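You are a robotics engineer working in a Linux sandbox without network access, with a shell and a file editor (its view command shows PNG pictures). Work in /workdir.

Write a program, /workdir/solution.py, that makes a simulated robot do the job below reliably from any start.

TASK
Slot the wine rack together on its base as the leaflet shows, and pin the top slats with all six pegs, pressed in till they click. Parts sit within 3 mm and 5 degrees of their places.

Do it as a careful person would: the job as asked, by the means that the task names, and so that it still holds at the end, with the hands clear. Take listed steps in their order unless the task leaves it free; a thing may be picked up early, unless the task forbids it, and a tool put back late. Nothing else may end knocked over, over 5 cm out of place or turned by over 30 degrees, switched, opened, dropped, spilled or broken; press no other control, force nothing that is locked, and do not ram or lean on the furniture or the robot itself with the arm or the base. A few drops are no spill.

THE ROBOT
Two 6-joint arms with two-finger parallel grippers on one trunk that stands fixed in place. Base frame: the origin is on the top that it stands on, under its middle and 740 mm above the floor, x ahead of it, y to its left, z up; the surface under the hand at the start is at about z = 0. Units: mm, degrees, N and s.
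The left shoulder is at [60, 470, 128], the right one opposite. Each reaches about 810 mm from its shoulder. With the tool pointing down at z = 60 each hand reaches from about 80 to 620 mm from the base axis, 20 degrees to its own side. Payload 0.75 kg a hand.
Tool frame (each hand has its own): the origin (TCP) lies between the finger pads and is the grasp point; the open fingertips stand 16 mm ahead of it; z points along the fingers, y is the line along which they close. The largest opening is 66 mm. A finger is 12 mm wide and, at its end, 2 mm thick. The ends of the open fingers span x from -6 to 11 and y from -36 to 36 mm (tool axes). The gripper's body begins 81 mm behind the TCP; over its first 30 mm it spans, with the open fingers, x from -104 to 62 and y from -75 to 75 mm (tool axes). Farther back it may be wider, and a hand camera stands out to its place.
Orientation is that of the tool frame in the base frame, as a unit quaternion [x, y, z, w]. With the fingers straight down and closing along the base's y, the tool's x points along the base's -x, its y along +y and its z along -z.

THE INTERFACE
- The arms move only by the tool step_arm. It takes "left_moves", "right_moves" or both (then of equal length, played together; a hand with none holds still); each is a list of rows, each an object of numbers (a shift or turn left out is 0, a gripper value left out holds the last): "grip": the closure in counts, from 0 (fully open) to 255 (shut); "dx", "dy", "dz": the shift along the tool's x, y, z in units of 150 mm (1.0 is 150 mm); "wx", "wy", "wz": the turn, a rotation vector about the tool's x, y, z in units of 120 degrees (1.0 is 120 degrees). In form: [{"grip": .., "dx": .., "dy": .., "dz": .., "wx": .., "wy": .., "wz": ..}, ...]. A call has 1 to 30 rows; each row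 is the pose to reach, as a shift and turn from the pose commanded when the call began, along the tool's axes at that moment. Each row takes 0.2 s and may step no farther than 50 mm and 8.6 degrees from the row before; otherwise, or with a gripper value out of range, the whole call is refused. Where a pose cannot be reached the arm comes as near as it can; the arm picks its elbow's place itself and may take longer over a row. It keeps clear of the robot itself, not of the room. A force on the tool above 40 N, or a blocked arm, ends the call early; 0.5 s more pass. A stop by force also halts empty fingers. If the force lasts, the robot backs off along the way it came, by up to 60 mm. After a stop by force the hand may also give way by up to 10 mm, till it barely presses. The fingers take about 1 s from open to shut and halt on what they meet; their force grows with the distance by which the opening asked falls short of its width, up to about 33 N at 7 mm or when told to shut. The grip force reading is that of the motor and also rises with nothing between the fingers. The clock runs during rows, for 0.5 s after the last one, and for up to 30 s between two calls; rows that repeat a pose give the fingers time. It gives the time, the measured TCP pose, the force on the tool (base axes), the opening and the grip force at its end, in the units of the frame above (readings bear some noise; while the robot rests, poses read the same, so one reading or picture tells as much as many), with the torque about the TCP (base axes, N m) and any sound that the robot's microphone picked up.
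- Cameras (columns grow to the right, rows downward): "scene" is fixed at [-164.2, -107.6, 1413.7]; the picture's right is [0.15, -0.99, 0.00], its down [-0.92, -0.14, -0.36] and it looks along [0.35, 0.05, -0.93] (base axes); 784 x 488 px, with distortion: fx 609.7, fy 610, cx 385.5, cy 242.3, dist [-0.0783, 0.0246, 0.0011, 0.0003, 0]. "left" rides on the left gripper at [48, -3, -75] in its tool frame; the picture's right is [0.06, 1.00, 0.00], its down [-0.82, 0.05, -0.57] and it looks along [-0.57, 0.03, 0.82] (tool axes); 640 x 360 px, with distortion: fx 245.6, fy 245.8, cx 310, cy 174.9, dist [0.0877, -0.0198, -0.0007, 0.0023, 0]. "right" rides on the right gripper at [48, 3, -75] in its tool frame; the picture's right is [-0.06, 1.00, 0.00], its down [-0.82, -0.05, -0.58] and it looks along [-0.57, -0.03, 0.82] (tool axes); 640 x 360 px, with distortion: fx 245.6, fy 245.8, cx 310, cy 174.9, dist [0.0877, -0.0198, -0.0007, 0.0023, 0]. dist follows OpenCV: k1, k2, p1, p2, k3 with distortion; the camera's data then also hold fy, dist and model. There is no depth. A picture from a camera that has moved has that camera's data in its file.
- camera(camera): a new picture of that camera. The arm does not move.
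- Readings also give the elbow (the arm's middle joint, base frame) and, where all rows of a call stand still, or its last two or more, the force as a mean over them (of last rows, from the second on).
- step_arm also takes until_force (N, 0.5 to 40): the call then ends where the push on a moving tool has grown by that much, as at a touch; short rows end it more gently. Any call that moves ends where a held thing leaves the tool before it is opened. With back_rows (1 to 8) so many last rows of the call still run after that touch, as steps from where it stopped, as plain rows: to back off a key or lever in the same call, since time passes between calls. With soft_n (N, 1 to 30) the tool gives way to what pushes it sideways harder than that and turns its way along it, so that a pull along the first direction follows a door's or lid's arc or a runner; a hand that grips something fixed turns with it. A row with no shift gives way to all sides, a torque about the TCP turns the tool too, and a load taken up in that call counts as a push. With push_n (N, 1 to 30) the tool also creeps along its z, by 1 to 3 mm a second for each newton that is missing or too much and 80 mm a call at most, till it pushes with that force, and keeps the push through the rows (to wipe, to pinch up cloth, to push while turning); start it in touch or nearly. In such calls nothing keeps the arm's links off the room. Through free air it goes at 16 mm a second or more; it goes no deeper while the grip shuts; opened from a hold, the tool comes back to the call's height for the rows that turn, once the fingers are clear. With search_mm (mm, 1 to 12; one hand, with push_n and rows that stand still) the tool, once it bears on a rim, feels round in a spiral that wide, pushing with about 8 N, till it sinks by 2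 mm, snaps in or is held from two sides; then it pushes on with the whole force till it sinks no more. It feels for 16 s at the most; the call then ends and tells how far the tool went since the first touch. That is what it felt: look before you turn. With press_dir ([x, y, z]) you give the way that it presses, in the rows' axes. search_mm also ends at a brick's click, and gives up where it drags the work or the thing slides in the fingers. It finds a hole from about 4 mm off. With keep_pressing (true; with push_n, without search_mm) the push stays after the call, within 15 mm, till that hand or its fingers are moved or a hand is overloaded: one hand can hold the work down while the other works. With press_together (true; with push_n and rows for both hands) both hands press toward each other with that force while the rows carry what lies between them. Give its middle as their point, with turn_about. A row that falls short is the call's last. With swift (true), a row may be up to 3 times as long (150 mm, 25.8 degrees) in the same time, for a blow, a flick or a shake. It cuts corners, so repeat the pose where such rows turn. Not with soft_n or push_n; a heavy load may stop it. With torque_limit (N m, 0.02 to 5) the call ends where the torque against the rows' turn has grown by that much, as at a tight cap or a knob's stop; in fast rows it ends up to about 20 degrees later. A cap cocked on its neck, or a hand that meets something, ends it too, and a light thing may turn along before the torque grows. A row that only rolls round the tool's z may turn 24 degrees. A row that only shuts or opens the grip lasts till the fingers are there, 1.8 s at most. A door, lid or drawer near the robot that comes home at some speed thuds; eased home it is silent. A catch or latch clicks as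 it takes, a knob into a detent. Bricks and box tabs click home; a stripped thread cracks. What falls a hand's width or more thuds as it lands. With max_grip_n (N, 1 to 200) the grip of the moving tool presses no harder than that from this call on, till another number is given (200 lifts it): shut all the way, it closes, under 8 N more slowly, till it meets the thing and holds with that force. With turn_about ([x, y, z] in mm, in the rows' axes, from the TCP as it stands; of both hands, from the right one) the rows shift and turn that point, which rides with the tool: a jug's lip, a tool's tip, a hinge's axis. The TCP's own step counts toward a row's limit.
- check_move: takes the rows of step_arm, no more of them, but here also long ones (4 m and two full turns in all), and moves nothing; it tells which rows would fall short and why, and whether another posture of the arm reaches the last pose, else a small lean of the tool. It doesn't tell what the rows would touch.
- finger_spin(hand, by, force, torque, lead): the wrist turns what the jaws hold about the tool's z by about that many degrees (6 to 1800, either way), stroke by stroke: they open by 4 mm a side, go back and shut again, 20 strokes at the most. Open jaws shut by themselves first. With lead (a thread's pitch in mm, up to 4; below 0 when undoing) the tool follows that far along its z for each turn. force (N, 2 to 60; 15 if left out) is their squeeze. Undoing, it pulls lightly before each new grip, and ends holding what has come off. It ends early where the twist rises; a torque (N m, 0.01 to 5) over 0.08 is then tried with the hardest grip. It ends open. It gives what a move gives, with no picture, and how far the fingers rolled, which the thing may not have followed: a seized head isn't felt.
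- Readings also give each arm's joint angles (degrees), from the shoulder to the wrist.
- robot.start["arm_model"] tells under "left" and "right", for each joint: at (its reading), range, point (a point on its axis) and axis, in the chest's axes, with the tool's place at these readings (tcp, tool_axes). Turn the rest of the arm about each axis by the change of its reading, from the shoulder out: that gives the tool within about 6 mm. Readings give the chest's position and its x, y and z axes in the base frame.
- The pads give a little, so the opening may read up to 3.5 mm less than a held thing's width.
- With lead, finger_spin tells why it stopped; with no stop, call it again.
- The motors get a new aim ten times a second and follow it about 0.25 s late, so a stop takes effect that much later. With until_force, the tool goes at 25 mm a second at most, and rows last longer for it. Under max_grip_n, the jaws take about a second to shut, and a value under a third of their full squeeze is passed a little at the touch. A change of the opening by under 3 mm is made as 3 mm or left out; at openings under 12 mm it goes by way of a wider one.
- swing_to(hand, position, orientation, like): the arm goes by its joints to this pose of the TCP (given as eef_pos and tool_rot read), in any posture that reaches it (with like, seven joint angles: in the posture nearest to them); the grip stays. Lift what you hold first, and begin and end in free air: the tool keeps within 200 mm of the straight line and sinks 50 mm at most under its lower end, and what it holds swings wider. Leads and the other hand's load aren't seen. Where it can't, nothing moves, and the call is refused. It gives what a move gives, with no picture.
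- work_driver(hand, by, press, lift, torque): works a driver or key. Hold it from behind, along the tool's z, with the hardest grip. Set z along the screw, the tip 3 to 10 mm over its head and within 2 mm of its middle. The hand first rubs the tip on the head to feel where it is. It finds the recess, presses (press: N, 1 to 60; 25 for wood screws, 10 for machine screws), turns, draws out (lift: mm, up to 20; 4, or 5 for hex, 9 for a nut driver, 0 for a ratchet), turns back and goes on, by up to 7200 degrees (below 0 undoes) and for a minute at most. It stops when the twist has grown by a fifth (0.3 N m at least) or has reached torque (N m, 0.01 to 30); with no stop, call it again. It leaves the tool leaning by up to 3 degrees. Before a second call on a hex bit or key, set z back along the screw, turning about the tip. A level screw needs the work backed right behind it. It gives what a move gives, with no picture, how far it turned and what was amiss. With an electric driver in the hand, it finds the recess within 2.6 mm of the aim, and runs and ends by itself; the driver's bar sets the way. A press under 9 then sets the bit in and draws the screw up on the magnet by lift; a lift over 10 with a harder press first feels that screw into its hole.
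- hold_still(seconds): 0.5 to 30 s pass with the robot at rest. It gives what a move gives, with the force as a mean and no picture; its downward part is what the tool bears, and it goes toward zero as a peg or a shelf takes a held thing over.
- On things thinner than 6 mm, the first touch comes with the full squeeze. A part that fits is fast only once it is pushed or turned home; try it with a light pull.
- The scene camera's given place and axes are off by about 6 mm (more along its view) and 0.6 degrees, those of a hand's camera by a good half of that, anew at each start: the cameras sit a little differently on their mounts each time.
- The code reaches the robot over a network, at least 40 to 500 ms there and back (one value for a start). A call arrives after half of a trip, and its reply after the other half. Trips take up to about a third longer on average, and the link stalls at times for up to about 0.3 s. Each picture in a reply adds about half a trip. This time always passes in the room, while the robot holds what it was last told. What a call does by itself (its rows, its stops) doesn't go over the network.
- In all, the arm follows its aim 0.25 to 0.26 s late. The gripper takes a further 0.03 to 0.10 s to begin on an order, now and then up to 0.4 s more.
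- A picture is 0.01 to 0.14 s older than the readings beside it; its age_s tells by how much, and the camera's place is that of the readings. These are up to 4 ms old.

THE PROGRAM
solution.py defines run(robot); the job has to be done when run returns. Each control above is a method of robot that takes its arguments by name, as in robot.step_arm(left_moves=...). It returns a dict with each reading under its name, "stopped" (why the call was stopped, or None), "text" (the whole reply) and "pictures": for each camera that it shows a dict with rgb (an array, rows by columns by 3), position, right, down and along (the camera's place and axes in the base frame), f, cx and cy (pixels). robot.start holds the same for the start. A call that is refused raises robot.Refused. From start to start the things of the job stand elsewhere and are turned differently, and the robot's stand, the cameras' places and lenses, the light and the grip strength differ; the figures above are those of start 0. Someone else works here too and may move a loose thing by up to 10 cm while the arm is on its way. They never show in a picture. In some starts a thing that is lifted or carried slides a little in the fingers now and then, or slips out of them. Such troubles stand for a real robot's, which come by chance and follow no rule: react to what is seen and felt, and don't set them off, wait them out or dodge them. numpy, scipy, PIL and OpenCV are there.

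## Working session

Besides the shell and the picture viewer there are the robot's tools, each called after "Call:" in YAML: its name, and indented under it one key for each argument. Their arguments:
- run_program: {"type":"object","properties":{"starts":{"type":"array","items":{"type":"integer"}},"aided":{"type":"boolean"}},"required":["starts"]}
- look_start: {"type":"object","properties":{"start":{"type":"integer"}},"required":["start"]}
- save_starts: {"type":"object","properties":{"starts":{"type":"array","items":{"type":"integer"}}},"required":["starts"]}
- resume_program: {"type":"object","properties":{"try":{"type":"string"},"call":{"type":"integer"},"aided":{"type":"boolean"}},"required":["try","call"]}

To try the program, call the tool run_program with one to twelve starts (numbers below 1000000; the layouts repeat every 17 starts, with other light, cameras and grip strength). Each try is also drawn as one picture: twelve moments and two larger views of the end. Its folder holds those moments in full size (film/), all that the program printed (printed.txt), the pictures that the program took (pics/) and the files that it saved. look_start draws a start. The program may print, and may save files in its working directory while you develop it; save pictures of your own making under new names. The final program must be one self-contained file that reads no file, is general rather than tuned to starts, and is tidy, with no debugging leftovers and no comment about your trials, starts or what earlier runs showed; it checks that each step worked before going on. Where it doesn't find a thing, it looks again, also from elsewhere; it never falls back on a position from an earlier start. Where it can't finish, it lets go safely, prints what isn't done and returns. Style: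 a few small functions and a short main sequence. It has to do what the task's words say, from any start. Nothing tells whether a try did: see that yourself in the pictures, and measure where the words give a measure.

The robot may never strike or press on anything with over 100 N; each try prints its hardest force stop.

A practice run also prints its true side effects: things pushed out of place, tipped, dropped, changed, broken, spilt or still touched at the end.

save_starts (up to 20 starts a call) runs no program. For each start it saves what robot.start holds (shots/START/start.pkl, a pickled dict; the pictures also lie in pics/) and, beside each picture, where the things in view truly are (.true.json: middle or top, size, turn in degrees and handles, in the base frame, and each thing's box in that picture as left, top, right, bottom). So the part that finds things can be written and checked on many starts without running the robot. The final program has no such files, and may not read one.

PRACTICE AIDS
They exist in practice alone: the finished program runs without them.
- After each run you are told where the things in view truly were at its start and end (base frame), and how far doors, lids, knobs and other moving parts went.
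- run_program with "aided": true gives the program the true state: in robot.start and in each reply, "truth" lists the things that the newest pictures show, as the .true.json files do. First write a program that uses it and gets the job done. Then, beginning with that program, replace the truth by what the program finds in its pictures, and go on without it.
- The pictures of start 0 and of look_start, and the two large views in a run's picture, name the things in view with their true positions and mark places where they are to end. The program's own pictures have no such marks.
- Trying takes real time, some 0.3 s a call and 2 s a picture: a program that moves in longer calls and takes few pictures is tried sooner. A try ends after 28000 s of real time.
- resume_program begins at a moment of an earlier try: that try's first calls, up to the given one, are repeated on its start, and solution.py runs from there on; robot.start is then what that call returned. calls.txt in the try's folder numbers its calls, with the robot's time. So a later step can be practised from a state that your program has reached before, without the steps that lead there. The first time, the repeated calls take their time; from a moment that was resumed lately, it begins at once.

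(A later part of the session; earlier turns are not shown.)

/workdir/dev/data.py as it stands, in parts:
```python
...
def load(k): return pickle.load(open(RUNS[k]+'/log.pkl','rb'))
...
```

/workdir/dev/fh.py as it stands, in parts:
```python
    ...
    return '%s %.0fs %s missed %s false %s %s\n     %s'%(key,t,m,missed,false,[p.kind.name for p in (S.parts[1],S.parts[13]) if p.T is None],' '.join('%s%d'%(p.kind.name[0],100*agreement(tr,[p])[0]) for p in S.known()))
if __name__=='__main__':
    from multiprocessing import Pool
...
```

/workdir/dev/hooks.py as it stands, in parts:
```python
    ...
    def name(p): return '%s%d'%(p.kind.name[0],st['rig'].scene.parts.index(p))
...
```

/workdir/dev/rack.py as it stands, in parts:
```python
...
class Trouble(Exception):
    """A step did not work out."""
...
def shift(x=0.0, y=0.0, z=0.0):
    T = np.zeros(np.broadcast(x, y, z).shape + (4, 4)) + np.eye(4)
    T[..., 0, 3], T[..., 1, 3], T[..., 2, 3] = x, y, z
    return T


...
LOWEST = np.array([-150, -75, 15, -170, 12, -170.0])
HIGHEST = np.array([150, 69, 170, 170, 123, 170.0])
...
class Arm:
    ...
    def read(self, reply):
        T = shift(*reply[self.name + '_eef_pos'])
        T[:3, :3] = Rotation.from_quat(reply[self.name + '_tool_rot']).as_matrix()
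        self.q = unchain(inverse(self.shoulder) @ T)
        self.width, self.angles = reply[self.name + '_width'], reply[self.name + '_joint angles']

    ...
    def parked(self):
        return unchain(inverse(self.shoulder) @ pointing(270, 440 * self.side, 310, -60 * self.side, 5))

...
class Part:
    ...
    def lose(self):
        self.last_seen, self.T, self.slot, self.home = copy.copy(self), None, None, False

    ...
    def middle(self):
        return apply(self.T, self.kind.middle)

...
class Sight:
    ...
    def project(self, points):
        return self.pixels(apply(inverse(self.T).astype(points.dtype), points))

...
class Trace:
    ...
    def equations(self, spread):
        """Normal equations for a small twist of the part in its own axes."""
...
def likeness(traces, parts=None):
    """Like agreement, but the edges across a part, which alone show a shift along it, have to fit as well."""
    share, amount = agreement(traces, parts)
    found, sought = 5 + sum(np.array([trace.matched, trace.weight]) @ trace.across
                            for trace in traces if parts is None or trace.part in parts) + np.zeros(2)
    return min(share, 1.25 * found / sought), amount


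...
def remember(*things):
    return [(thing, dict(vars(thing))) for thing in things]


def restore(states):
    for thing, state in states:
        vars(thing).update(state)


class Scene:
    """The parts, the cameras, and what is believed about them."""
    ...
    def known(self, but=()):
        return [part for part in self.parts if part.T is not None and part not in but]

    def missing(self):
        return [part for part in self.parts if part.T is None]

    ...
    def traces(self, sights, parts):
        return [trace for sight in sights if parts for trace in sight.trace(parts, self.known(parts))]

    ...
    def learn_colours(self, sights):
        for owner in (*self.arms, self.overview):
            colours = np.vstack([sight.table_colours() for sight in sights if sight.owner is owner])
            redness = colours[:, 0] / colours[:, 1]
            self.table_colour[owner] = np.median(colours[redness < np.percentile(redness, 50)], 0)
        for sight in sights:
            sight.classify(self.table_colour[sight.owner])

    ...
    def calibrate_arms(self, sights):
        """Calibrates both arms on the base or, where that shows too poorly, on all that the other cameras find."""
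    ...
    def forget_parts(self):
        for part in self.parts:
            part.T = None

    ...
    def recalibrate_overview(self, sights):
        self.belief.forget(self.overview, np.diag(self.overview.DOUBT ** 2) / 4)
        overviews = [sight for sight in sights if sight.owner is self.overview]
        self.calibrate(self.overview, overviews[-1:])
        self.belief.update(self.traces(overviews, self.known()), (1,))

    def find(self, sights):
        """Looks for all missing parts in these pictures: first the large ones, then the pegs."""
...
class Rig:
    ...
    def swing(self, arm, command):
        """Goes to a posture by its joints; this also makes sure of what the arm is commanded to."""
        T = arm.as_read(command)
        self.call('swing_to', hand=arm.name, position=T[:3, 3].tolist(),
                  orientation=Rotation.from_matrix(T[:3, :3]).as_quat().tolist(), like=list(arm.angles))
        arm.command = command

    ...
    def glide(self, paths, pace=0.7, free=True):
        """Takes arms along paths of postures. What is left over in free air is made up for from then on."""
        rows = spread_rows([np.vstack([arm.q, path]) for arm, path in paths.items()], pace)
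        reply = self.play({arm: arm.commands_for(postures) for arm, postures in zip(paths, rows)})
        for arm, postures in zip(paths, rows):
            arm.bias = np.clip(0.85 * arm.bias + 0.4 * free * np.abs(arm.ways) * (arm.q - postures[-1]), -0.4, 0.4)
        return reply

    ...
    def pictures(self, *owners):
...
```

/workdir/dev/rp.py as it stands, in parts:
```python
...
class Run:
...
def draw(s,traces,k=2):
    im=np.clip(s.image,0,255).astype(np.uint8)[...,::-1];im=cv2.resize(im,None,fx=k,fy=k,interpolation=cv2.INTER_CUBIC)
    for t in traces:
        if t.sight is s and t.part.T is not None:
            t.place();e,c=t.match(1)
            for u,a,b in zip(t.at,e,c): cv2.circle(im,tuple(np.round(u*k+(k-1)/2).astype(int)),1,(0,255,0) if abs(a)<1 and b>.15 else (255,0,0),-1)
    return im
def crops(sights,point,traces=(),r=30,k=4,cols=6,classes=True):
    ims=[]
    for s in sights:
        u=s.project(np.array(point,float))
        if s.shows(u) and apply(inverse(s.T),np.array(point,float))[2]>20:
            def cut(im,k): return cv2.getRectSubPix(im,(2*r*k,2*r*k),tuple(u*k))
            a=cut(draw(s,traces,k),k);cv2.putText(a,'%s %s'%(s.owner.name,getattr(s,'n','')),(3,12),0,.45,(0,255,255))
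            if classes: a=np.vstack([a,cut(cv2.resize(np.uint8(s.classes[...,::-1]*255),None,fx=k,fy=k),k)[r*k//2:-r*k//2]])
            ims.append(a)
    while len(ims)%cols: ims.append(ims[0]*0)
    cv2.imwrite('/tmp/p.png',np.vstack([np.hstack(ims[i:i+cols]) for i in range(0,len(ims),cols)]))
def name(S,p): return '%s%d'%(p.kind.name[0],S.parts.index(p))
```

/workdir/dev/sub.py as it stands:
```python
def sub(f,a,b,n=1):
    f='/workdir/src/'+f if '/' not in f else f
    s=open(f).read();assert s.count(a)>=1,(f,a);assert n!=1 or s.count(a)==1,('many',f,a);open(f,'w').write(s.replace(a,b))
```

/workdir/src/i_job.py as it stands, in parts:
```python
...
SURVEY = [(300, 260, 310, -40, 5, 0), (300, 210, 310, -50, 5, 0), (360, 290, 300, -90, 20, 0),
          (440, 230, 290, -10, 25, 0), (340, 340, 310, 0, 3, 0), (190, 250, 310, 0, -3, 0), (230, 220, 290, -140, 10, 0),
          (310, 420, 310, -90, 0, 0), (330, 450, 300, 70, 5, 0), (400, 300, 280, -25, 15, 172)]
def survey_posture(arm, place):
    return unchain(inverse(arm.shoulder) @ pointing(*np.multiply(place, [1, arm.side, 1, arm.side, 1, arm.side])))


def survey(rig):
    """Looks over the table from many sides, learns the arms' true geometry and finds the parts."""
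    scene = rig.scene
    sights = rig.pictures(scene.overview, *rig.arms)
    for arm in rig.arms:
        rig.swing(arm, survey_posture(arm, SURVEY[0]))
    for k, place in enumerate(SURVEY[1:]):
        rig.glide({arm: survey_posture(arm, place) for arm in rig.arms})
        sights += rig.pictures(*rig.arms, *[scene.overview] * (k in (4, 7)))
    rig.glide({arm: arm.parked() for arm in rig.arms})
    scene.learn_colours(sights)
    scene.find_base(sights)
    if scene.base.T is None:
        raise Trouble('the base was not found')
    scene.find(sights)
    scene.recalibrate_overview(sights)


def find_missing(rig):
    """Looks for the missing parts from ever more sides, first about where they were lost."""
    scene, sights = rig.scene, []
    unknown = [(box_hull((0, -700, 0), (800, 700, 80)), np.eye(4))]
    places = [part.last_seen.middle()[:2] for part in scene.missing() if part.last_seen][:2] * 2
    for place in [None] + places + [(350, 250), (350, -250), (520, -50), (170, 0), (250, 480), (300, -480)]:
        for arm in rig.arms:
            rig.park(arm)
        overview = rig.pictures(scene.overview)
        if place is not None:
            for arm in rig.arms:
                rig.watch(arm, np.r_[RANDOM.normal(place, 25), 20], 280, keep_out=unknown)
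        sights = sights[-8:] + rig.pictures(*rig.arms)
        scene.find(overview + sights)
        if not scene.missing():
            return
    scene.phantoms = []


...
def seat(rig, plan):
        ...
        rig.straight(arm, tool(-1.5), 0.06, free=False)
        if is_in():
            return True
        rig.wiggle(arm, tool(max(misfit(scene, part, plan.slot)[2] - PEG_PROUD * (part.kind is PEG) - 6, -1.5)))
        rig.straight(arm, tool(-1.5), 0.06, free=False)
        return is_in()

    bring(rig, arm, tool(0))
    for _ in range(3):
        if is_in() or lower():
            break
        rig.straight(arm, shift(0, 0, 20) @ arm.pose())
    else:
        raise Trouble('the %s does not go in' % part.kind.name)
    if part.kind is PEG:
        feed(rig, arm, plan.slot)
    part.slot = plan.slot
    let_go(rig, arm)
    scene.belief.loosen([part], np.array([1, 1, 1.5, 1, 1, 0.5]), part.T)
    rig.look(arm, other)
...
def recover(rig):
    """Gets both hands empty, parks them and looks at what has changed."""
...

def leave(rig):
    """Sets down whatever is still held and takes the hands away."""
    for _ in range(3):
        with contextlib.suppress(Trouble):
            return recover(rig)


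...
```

```bash
cd /workdir; python3 - <<'E'
p='src/i_job.py';s=open(p).read()
a=s.index('def survey(rig):');b=s.index('def find_missing(')
s=s[:a]+'''def tour(rig, places):
    """Takes pictures from all these places."""
    overview = rig.scene.overview
    sights = rig.pictures(overview, *rig.arms)
    for arm in rig.arms:
        rig.swing(arm, survey_posture(arm, places[0]))
    for k, place in enumerate(places[1:]):
        rig.glide({arm: survey_posture(arm, place) for arm in rig.arms})
        sights += rig.pictures(*rig.arms, *[overview] * (k in (4, 7)))
    rig.glide({arm: arm.parked() for arm in rig.arms})
    return sights


def survey(rig):
    """Looks over the table from many sides, learns the arms' true geometry and finds the parts."""
    scene = rig.scene
    for attempt in range(3):
        sights = tour(rig, SURVEY + attempt * np.array([8, 12, 0, 6, 0, 0]))
        scene.learn_colours(sights)
        if scene.calibrate_arms(sights):
            scene.find(sights)
            scene.recalibrate_overview(sights)
            if scene.base.T is not None:
                return
        scene.forget_parts()
    raise Trouble('the base was not found')


'''+s[b:]
s=s.replace('''    for _ in range(3):
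        with contextlib.suppress(Trouble):
            return recover(rig)
''','''    for _ in range(3):
        with contextlib.suppress(Trouble):
            return rig.scene.known() and recover(rig)
''')
open(p,'w').write(s)
E
./e <<'E'
E
cd dev; python3 - <<'E'
from rp import *
S=Scene(pickle.load(open('/workdir/shots/81/start.pkl','rb')))
for k in range(3):
    for arm in S.arms:
        q=np.array([survey_posture(arm,p) for p in SURVEY+k*np.array([8,12,0,6,0,0])])
        print(k,np.minimum(q-LOWEST,HIGHEST-q).min(1))
E
```

```text
0 [23.5 22.8 29.9 46.3 21.1 16.6 22.9 18.  21.4 -0.2]
0 [23.5 22.8 29.9 46.3 21.1 16.6 22.9 18.  21.4 -0.2]
1 [23.5 22.9 31.2 45.1 21.  16.6 23.5 18.1 21.2  4.3]
1 [23.5 22.9 31.2 45.1 21.  16.6 23.5 18.1 21.2  4.3]
2 [23.4 23.  32.4 43.6 20.9 16.6 24.  18.2 21.   8.7]
2 [23.4 23.  32.4 43.6 20.9 16.6 24.  18.2 21.   8.7]
```

```bash
cd /workdir; ./e <<'E'
from sub import sub
sub('i_job.py','''            return rig.scene.known() and recover(rig)
''','''            return recover(rig)
''')
sub('i_job.py','''    leave(rig)
    undone''','''    if rig.scene.known():
        leave(rig)
    undone''')
E
for r in runs/027_* runs/028_* runs/032_* runs/022_*; do if grep -q -E "DROP|not in the hand" $r/log.txt; then echo "== $r"; grep -E "DROP|PRINT|find |MISSING|PUSH" $r/log.txt | tail -n +2 | cut -c1-130 | awk '{k=$3" "$4" "$5" "$6; if(k==prev){n++}else{if(n)print "   x"n+1; n=0; print}; prev=k}' | head -24; fi; done
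```

```text
== runs/027_start0
[172 324s] find r9[414  11]
[179 341s] PRINT Trying again, as no room for the left arm
[209 404s] DROP at [480.1   4.1 186.9]
[211 407s] PRINT Trying again, as the notched board is not in the hand
[222 417s] find n4[498  99]
[397 792s] DROP at [296.  101.6 261.3]
[399 795s] PRINT Trying again, as the drilled board is not in the hand
[410 804s] find d5[285 197]
[557 1109s] DROP at [ 380.6 -125.8  289.9]
[559 1112s] PRINT Trying again, as the peg is not in the hand
[570 1120s] find p16?
   x4
[597 1184s] find p16[ 341 -231]
[904 1817s] PRINT The rack is built and pinned.
== runs/027_start1
[198 394s] DROP at [239.9 -69.5  95.3]
[200 396s] PRINT Trying again, as the notched board is not in the hand
[212 408s] find n2[242 -68]
[359 704s] PRINT Trying again, as something has been moved
[370 717s] find s12[490 574]
[406 795s] DROP at [216.4 203.3 274.4]
[408 798s] PRINT Trying again, as the slat is not in the hand
[419 807s] find s11?
   x9
[476 980s] MISSING ['s11']
[501 1043s] find s11[246  57] p14?
[508 1059s] find p14[173 102]
[678 1415s] DROP at [244.1  11.7 275.8]
[680 1418s] PRINT Trying again, as the peg is not in the hand
[691 1427s] find p18?
[697 1442s] find p18[230  -8]
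[788 1626s] PRINT Trying again, as something has been moved
[798 1636s] find p14?
[804 1650s] find p14[75  1]
[904 1849s] PRINT The rack is built and pinned.
== runs/027_start10
[189 325s] DROP at [ 271.  -228.5  155.2]
[191 327s] PRINT Trying again, as the notched board is not in the hand
[202 334s] find n3[ 267 -225]
[491 845s] DROP at [156.4 -88.  159.1]
[493 848s] PRINT Trying again, as the slat is not in the hand
[504 856s] find s10[159 -81]
[547 929s] DROP at [ 468.7 -349.9   72.2]
[549 931s] PRINT Trying again, as the peg is not in the hand
[560 939s] find p17?
   x2
[571 955s] find p17[ 469 -348]
[847 1435s] PRINT The rack is built and pinned.
== runs/027_start11
[412 653s] DROP at [506.1 270.   94.5]
[414 655s] PRINT Trying again, as the peg is not in the hand
[426 666s] find p15?
[433 676s] find p15[511 266]
[693 1122s] PRINT The rack is built and pinned.
== runs/027_start2
[258 512s] DROP at [ 384.5 -145.9  187.7]
[260 514s] PRINT Trying again, as the drilled board is not in the hand
[271 525s] find d4?
   x9
[334 726s] MISSING ['d4']
[340 747s] PRINT Trying again, as something has been moved
[350 755s] find d4[ 307 -151] d5?
[356 775s] find d5?
   x10
[422 992s] MISSING ['d5']
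== runs/027_start3
[108 171s] DROP at [366.2 100.7 191.1]
[110 174s] PRINT Trying again, as the rail is not in the hand
[121 183s] find r7?
   x9
[183 344s] MISSING ['r7']
[316 544s] PRINT Trying again, as the notched board does not go in
   x2
[368 629s] find n3[378 243] r7?
[374 643s] find r7?
   x10
[444 827s] MISSING ['r7']
== runs/027_start4
[150 238s] PRINT Trying again, as the arm was stopped: stopped in row 8 (left hand): the held thing left the tool; the commanded p
[161 245s] find r9[381 268]
[247 383s] DROP at [313.7  37.9 180.4]
[249 385s] PRINT Trying again, as the notched board is not in the hand
[260 393s] find n2?
   x2
[274 422s] find n2[336  81]
[276 431s] PRINT Trying again, as no way for the left arm
   x3
[492 774s] DROP at [426.4 265.1 255.6]
[494 777s] PRINT Trying again, as the slat is not in the hand
[505 784s] find s12[428 264]
[559 869s] PRINT Trying again, as the slat cannot be pushed free
   x9
[615 1182s] PRINT Not in place: slat, peg, peg, peg, peg, peg, peg
== runs/027_start5
[46 84s] PRINT Trying again, as the peg is not in the hand
[58 94s] find p14?
[64 106s] find p14[585  69]
[277 471s] DROP at [440.2 348.5 240.1]
[279 474s] PRINT Trying again, as the rail is not in the hand
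[290 481s] find r9?
[297 498s] find r9[551 324]
[357 619s] DROP at [ 335.1 -164.3  148.1]
[359 621s] PRINT Trying again, as the drilled board is not in the hand
[371 631s] find d5[ 331 -149]
[375 643s] PRINT Trying again, as something has been moved
[386 652s] find d5?
[393 668s] find d5[ 328 -158]
[484 837s] DROP at [401.4 203.4 317.9]
[486 839s] PRINT Trying again, as the slat is not in the hand
[497 847s] find s12?
   x2
[515 890s] find s12[104  35]
[544 942s] PRINT Trying again, as the slat has not stayed in its place
[555 955s] find s12?
   x9
[619 1124s] MISSING ['s12']
[619 1124s] PUSH d5 [422.1   6.  200. ] left [446.2  43.1 178.5] [459.5  -7.2 178.5] -> [430.5 -31.3 200. ]
[633 1164s] PUSH d5 [422.1 -43.1 198. ] right [336.2 -13.1 176.7] [ 340.6 -104.4  176.7] -> [ 427.6 -101.1  198. ]
== runs/027_start6
[184 321s] DROP at [397.  212.8 124.3]
[186 323s] PRINT Trying again, as the rail is not in the hand
[198 335s] find r9[382 220]
[202 346s] PRINT Trying again, as something has been moved
[211 352s] find r9[397 210]
[394 679s] DROP at [140.7 -34.7 161.3]
[396 681s] PRINT Trying again, as the slat is not in the hand
[407 690s] find s10[140 -36]
[490 858s] DROP at [ 416.2 -257.3  169.6]
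[492 860s] PRINT Trying again, as the peg is not in the hand
[504 871s] find p16?
[509 879s] find p16[ 424 -192]
[704 1249s] PRINT Trying again, as the peg has not clicked
   x13
[866 1520s] PRINT Not in place: peg
== runs/027_start7
[124 224s] DROP at [ 316.6 -163.8  171. ]
[126 226s] PRINT Trying again, as the notched board is not in the hand
[137 235s] find n3[ 303 -151]
[149 262s] PRINT Trying again, as the notched board is not in the hand
[160 271s] find n3[ 323 -150]
[164 282s] PRINT Trying again, as something has been moved
[174 290s] find n3[ 322 -148]
[245 442s] DROP at [329.3 147.  235. ]
[247 444s] PRINT Trying again, as the rail is not in the hand
[258 453s] find r7?
   x9
[318 618s] MISSING ['r7']
[352 684s] PRINT Trying again, as the rail has not stayed in its place
[363 699s] find r7[271 250] p16[ 628 -202]
[392 763s] PRINT Trying again, as no room for the left arm
   x2
[426 817s] find n2?
   x9
[484 975s] MISSING ['n2']
== runs/027_start8
[64 116s] DROP at [446.  240.4 174.1]
[66 118s] PRINT Trying again, as the rail is not in the hand
[77 126s] find r8?
   x9
[143 294s] MISSING ['r8']
[231 441s] DROP at [309.7 -26.3 174.6]
[233 444s] PRINT Trying again, as the notched board is not in the hand
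[244 453s] find n2? r8[426 271]
[250 468s] find n2?
   x10
[322 649s] MISSING ['n2']
== runs/027_start9
[111 194s] DROP at [390.6 275.2 128.7]
[113 196s] PRINT Trying again, as the rail is not in the hand
[124 204s] find r6[413 281]
[209 357s] DROP at [152.1 -58.6 114.1]
[211 360s] PRINT Trying again, as the notched board is not in the hand
[223 371s] find n5[154 -43]
[318 535s] DROP at [ 399.8 -157.1  212.1]
[320 538s] PRINT Trying again, as the drilled board is not in the hand
[331 546s] find d3[ 399 -148]
[336 560s] PRINT Trying again, as something has been moved
[347 570s] find d3[ 400 -157]
[350 580s] PRINT Trying again, as something has been moved
[360 588s] find d3[ 399 -154]
[462 793s] DROP at [355.8 109.7 299.8]
[464 796s] PRINT Trying again, as the slat is not in the hand
[475 804s] find s12[339 116]
[484 824s] PRINT Trying again, as no room for the right arm
   x3
[536 890s] find s12[336 123]
[543 908s] PRINT Trying again, as the arm was stopped: stopped in row 7 (right hand): the held thing left the tool; the commanded 
[555 917s] find s11[ 268 -316]
[561 933s] PRINT Trying again, as the slat is not in the hand
[572 942s] find s12[340 115]
[581 961s] PRINT Trying again, as no room for the right arm
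```

```bash
cd /workdir/dev; cat pl.py; echo ----; cat pf.py; echo ----; cat snap.py; cd ..; for r in runs/028_* runs/032_* runs/022_*; do if grep -q -E "left the tool|not in the hand" $r/log.txt; then echo "== $r"; grep -E "DROP|PRINT|find |MISSING|PUSH" $r/log.txt | tail -n +2 | cut -c1-110 | awk '{k=$3" "$4" "$5" "$6; if(k==prev){n++}else{if(n)print "   x"n+1; n=0; print}; prev=k}' | head -24; fi; done
```

```text
from rp import *
import rack
run,k,a,b=sys.argv[1],int(sys.argv[2]),int(sys.argv[3]),int(sys.argv[4])
r=Run(run);S=r.scene(b);p=S.parts[k];print([name(S,q) for q in S.missing()])
old=r.scene(a-1).parts[k]
for q in S.missing():
    if q is not p: S.parts.remove(q)
p.T=old.T if old.T is not None else shift(300,0,200);p.lose()
all_=r.sights(S,a,b);print([(s.n,s.owner.name[0]) for s in all_])
ov=[s for s in all_ if s.owner is S.overview];hs=[s for s in all_ if s.owner is not S.overview]
for n in range(2,len(hs)+1,2):
    t=time.process_time();ss=[ov[0]]+hs[:n];st=remember(S.belief,S.overview,*S.arms,*S.parts,*all_)
    S.find(ss)
    if p.T is None: print(n,'none %.0fs'%(time.process_time()-t))
    else:
        tr=S.traces(ss,[p]);[x.equations(1) for x in tr]
        print(n,p.middle(),p.T[2,:3].round(2).tolist(),np.round(likeness(tr),2).tolist(),'%.0fs'%(time.process_time()-t));last=(ss,p.middle(),tr)
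        crops(ss,p.middle(),tr,r=60,k=2,cols=5,classes=False)
    restore(st)
----
from rp import *
run,k,a,b=sys.argv[1],int(sys.argv[2]),int(sys.argv[3]),int(sys.argv[4])
r=Run(run);S=r.scene(b);p=S.parts[k]
for q in S.missing():
    if q is not p: S.parts.remove(q)
p.T=shift(300,0,200);p.lose()
all_=r.sights(S,a,b);ov=[s for s in all_ if s.owner is S.overview];hs=[s for s in all_ if s.owner is not S.overview]
S.find([ov[0]]+hs[:6]);print(p.kind.name,p.middle(),p.fallen())
for a in S.arms: a.q=a.parked();a.load=None
t=time.process_time()
pk=rate_picks(S,p,S.solids([p]),True);print({a.name:(int((c<np.inf).sum()),c.min()) for a,c in pk.items()},HOLDS[p.kind].suit(p.T).sum())
c=plan_clearing(S,p)
if c: print(c.arm.name,c.cost,'lean',[round(np.degrees(np.arccos(-(T@c.tool)[2,2]))) for T in (p.T,c.goal)],c.goal[:3],c.tool[:3,3],c.thickness)
print(time.process_time()-t)
for n in range(4):
    t=time.process_time()
    arm,a,b,g=plan_push(S,p);print(arm.name,a[:3,3],b[:3,3],a[:3,2],'goal',apply(g,p.kind.middle),g[:2,0].round(2).tolist(),time.process_time()-t)
    p.T=g;pk=rate_picks(S,p,S.solids([p]),True);print({a.name:(int((c<np.inf).sum()),c.min()) for a,c in pk.items()})
    if min(c.min() for c in pk.values())<np.inf: break
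----
import pickle,sys,numpy as np
import rack
from rack import *
np.set_printoptions(precision=2,suppress=True,linewidth=200)
KINDS={k.name:k for k in vars(rack).values() if isinstance(k,Kind)};SLOTS=[T for _,s in STAGES for T in s]
def load(path):
    d=pickle.load(open(path,'rb'));S=Scene(d['start'])
    for p,v in zip(S.parts,d['parts']): vars(p).update(v,kind=KINDS[v['kind']],slot=None if v['slot'] is None else SLOTS[v['slot']])
    for a,v in zip(S.arms,d['arms']): vars(a).update(v)
    S.overview.T,S.belief.P=d['overview'],d['P'];S.table_colour=dict(zip((*S.arms,S.overview),d['colours']))
    return S
import json,glob,os
from PIL import Image
def pic(path):
    d=json.load(open(path[:-4]+'.json'));d['rgb']=np.array(Image.open(path).convert('RGB'));return d
def hull_lines(h):
    H=ConvexHull(h.corners);out=set()
    for i,(s,nb) in enumerate(zip(H.simplices,H.neighbors)):
        for k in range(3):
            if H.equations[i,:3]@H.equations[nb[k],:3]<.999: out.add(tuple(sorted(np.delete(s,k))))
    return [h.corners[list(e)] for e in out]
== runs/032_start78
[352 629s] PRINT Trying again, as the arm was stopped: stopped in row 8 (right hand): the held thing left the 
[365 642s] find d2[ 390 -227]
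[806 1424s] PRINT The rack is built and pinned.
== runs/032_start85
[49 86s] PRINT Trying again, as the arm was stopped: stopped in row 7 (right hand): the held thing left the to
[61 97s] find s10[185  22]
[828 1425s] PRINT The rack is built and pinned.
== runs/032_start86
[93 187s] PRINT Trying again, as something has been moved
   x2
[156 294s] find r7?
   x9
[218 468s] MISSING ['r7']
[325 659s] PRINT Trying again, as the rail does not go in
[350 699s] find r7? p15?
   x11
[429 938s] MISSING ['r7', 'p15']
[483 1041s] PRINT Trying again, as the arm was stopped: stopped in row 14 (left hand): the force on the tool p
[510 1083s] find r7[544 100] r8? p15?
[517 1105s] find r8[512 283] p15[432 322]
[609 1276s] find p14?
[615 1287s] find p14[241  53]
[672 1394s] PRINT Trying again, as the arm was stopped: stopped in row 7 (left hand): the held thing left the 
[684 1405s] find p1[ 352 -103] d2[ 448 -108] n3[503 -86] d5[ 442 -119]
[689 1428s] PRINT Trying again, as something has been moved
   x2
[752 1574s] find r8[172 -36]
[752 1574s] PRINT Trying again, as the notched board cannot be pushed free
   x6
[898 1992s] PRINT Not in place: drilled board, notched board, drilled board, rail, rail, slat, slat, slat, peg
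== runs/022_start52
[120 236s] PRINT Trying again, as the arm was stopped: stopped in row 6 (left hand): the held thing left the t
[128 243s] find r7?
   x9
[193 434s] MISSING ['r7']
[320 657s] find r7?
   x9
[380 845s] MISSING ['r7']
[380 845s] PRINT Trying again, as no rail can be got at
[388 865s] find r7?
   x9
[447 1051s] MISSING ['r7']
== runs/022_start56
[77 141s] PRINT Trying again, as the arm was stopped: stopped in row 10 (right hand): the held thing left the 
[85 150s] find p18[683 -33]
[220 360s] find p18[684 -33]
[368 605s] PRINT Trying again, as the arm was stopped: stopped in row 5 (right hand): the held thing left the 
[376 613s] find s10[ 523 -354]
[559 933s] PRINT Trying again, as the peg has not clicked
   x2
[778 1332s] PRINT The rack is built and pinned.
== runs/022_start57
[43 63s] find p19?
   x7
[90 193s] MISSING ['p19']
[340 654s] PRINT Trying again, as the arm was stopped: stopped in row 15 (right hand): the held thing left the
[349 665s] find s11[ 399 -102] p19?
[355 677s] find p19?
   x8
[401 790s] MISSING ['p19']
[465 908s] find p19?
   x7
[503 997s] MISSING ['p19']
```

```bash
cd /workdir/dev; cat > lost.py <<'E'
"""Hard cases of lost parts: run, part index, first call, last call, where it was lost"""
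from rp import *
import rack
CASES=[('027_start1',11,410,476,(216,203,274)),('027_start2',4,262,334,(384,-146,188)),('027_start2',5,342,422,None),('027_start3',7,112,183,(366,101,191)),
('027_start5',12,546,619,None),('027_start7',7,249,318,(329,147,235)),('027_start7',2,415,484,None),('027_start8',8,68,143,(446,240,174)),('027_start8',2,235,322,(310,-26,175)),
('032_start86',7,148,218,None),('022_start52',7,122,193,None),('027_start4',2,251,274,(314,38,180)),('027_start5',9,281,297,(440,348,240)),('027_start5',12,488,515,(401,203,318)),
('032_start78',2,354,365,None),('032_start85',10,51,61,None),('027_start0',4,213,222,(480,4,187)),('027_start0',5,401,410,(296,102,261)),('027_start4',9,152,161,None),('027_start9',3,322,331,(400,-157,212))]
def case(i):
    run,k,a,b,at=CASES[i];r=Run(run)
    later=[f for f in r.snaps if int(f[-8:-4])>=b];S=load(later[0]) if later and int(later[0][-8:-4])<=b+2 else r.scene(b)
    p=S.parts[k];d=pickle.load(open((later or r.snaps)[0 if later else -1],'rb'))['parts'][k]
    old=r.scene(a-1).parts[k].T
    p.T=d['seen'] if d.get('seen') is not None else old if old is not None else shift(300,0,200)
    if at is not None: p.T=shift(*(np.array(at)-p.middle()))@p.T
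    p.lose()
    for q in S.missing():
        if q is not p: S.parts.remove(q)
    for arm in S.arms: arm.load=None
    all_=r.sights(S,a,b)
    return S,p,[s for s in all_ if s.owner is S.overview],[s for s in all_ if s.owner is not S.overview]
if __name__=='__main__':
    rows=[]
    for i in map(int,sys.argv[1:]):
        S,p,ov,hs=case(i);c=np.r_[p.last_seen.middle()[:2],30];print(i,CASES[i][:2],p.kind.name,p.last_seen.middle(),[s.n for s in ov[:2]],[s.n for s in hs])
        ims=[]
        for s,r,k in [(ov[min(1,len(ov)-1)],80,2)]+[(s,160,1) for s in hs[2:7]]:
            im=draw(s,[],k);u=np.clip(s.project(c),r,s.size-r);ims.append(cv2.getRectSubPix(im,(320,320),tuple(u*k)))
        ims+=[ims[0]*0]*(6-len(ims));cv2.putText(ims[0],'%d %s'%(i,p.kind.name),(3,14),0,.5,(0,0,255));rows.append(np.hstack(ims))
    cv2.imwrite('/tmp/p.png',np.vstack(rows))
E
python3 lost.py 0 1 2 3 4
```

```text
0 ('027_start1', 11) slat [216. 203. 274.] [414, 417] [415, 416, 418, 419, 424, 425, 432, 433, 439, 440, 447, 448, 455, 456, 462, 463, 468, 469, 475, 476]
1 ('027_start2', 4) drilled board [ 384. -146.  188.] [266, 269] [267, 268, 270, 271, 277, 278, 284, 285, 292, 293, 301, 302, 309, 310, 316, 317, 324, 325, 333, 334]
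2 ('027_start2', 5) drilled board [ 349.5 -156.9   38. ] [345, 348] [346, 347, 349, 350, 355, 356, 362, 363, 369, 370, 376, 377, 384, 385, 393, 394, 401, 402, 408, 409, 414, 415, 421, 422]
3 ('027_start3', 7) rail [366. 101. 191.] [116, 119] [117, 118, 120, 121, 127, 128, 135, 136, 142, 143, 150, 151, 158, 159, 165, 166, 173, 174, 182, 183]
4 ('027_start5', 12) slat [104.3  34.5  18.7] [550, 553] [551, 552, 554, 555, 560, 561, 567, 568, 576, 577, 585, 586, 594, 595, 601, 602, 609, 610, 618, 619]
```

View /tmp/p.png

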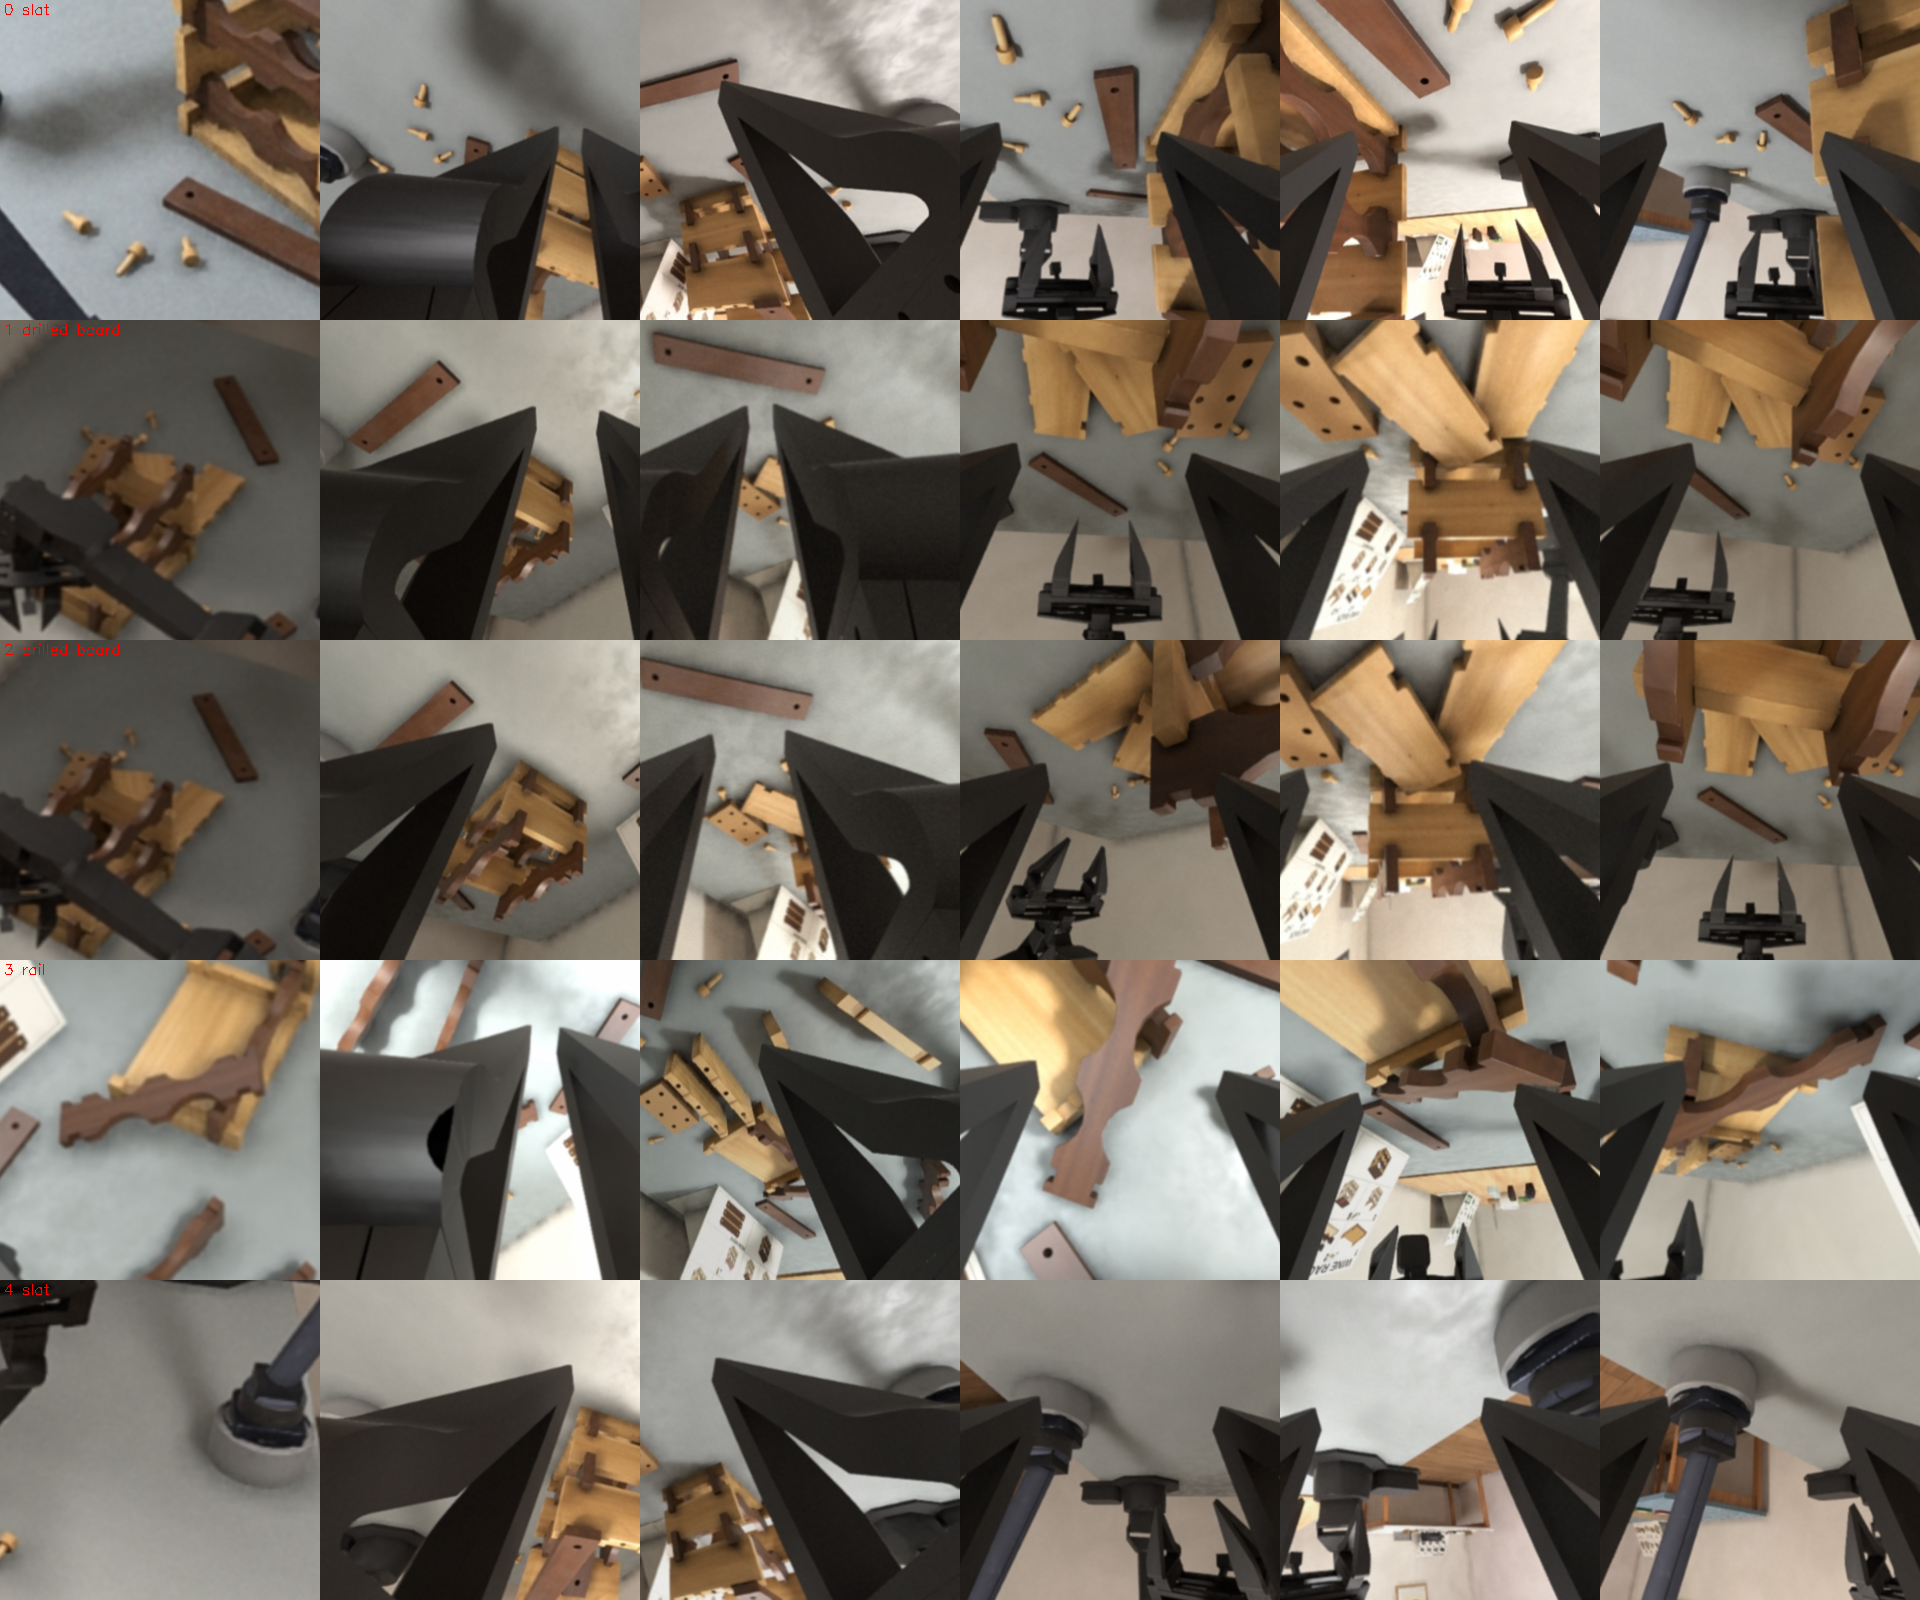

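```bash
cd /workdir; cp -r src bak/src_033pre; cat > dev/t55.py <<'E'
"""find on the lost cases: t55.py tag [cases]"""
from lost import *
def one(i):
    S,p,ov,hs=case(i);out=[];best=None;all_=ov+hs
    for n in (4,6,8,12):
        if n>len(hs): break
        t=time.process_time();ss=[ov[min(n//2-1,len(ov)-1)]]+hs[2:n][-10:];st=remember(S.belief,S.overview,*S.arms,*S.parts,*all_)
        S.find(ss)
        if p.T is None: out.append('%d: none %.0fs'%(n-2,time.process_time()-t))
        else:
            tr=S.traces(ss,[p]);[x.equations(1) for x in tr];l=likeness(tr)
            out.append('%d: %s z%s %.2f/%d %.0fs'%(n-2,p.middle().round().astype(int),(p.T[2,:3]*10).round().astype(int),*l,time.process_time()-t))
            ims=[]
            for t_ in sorted(tr,key=lambda t:-t.weight.sum())[:3]:
                s=t_.sight;r=int(np.clip(np.ptp(t_.at,axis=0).max()*.6,60,175));im=draw(s,[t_],2);u=np.clip((t_.at.min(0)+t_.at.max(0))/2,r,s.size-r)
                ims.append(cv2.resize(cv2.getRectSubPix(im,(4*r,4*r),tuple(u*2)),(240,240),interpolation=cv2.INTER_AREA))
            ims+=[np.zeros((240,240,3),np.uint8)]*(3-len(ims));best=np.hstack(ims);cv2.putText(best,'%d n=%d'%(i,n-2),(3,14),0,.5,(0,0,255))
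        restore(st)
    return '%2d %s %s | %s'%(i,p.kind.name[:4],p.last_seen.middle().round().astype(int),' | '.join(out)),np.zeros((240,720,3),np.uint8) if best is None else best
if __name__=='__main__':
    from multiprocessing import Pool
    ims=[]
    with Pool(2,maxtasksperchild=1) as P:
        for r,im in P.imap(one,[int(a) for a in sys.argv[1:]] or range(len(CASES))): print(r,flush=True);ims.append(im)
    ims+=[ims[0]*0]*(len(ims)%2)
    cv2.imwrite('/tmp/p.png',np.vstack([np.hstack(ims[i:i+2]) for i in range(0,len(ims),2)]))
E
cd dev; time python3 t55.py
```

```text
 0 slat [216 203 274] | 2: none 2s | 4: none 3s | 6: none 4s | 10: none 4s
 1 dril [ 384 -146  188] | 2: none 3s | 4: none 4s | 6: none 5s | 10: none 5s
 2 dril [ 349 -157   38] | 2: none 3s | 4: none 4s | 6: none 5s | 10: none 5s
 3 rail [366 101 191] | 2: none 3s | 4: none 3s | 6: none 4s | 10: none 4s
 4 slat [104  34  19] | 2: none 2s | 4: none 3s | 6: none 3s | 10: none 4s
 5 rail [329 147 235] | 2: none 3s | 4: none 3s | 6: none 4s | 10: none 4s
 6 notc [371 129  99] | 2: [371  88  80] z[0 9 3] 0.67/185 2s | 4: none 3s | 6: none 3s | 10: none 4s
 7 rail [446 240 174] | 2: none 3s | 4: none 3s | 6: none 4s | 10: none 4s
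 8 notc [310 -26 175] | 2: none 2s | 4: none 3s | 6: none 3s | 10: none 4s
 9 rail [426 222 146] | 2: none 3s | 4: none 3s | 6: none 4s | 10: none 4s
10 rail [432 399  28] | 2: [452 384   7] z[ 0 10  0] 0.87/428 3s | 4: [452 384   7] z[ 0 10  0] 0.87/790 4s | 6: [452 384   7] z[ 0 10  0] 0.88/1076 4s | 10: [452 384   7] z[ 0 10  0] 0.87/1115 5s
11 notc [314  38 180] | 2: none 2s | 4: none 3s | 6: none 3s
12 rail [440 348 240] | 2: none 3s | 4: [551 324  27] z[0 5 9] 0.68/555 4s
13 slat [401 203 318] | 2: none 2s | 4: [104  35  19] z[ 0 10  0] 0.66/36 3s | 6: none 3s
14 dril [ 387 -232   94] | 2: [ 391 -230   39] z[ 0  0 10] 0.65/62 3s
15 slat [186  21  50] | 2: [194  13  -9] z[ 1  0 10] 0.73/28 3s
16 notc [480   4 187] | 2: [498  99  14] z[ 1 10  0] 0.88/144 2s
17 dril [296 102 261] | 2: [285 198   8] z[ 0 10  0] 0.86/128 3s
18 rail [383 272  82] | 2: [380 269  27] z[ 0  0 10] 0.83/151 3s
19 dril [ 400 -157  212] | 2: [ 400 -158   36] z[ 0  0 10] 0.69/57 3s
real	1m42.782s
user	3m18.583s
sys	0m1.210s
```

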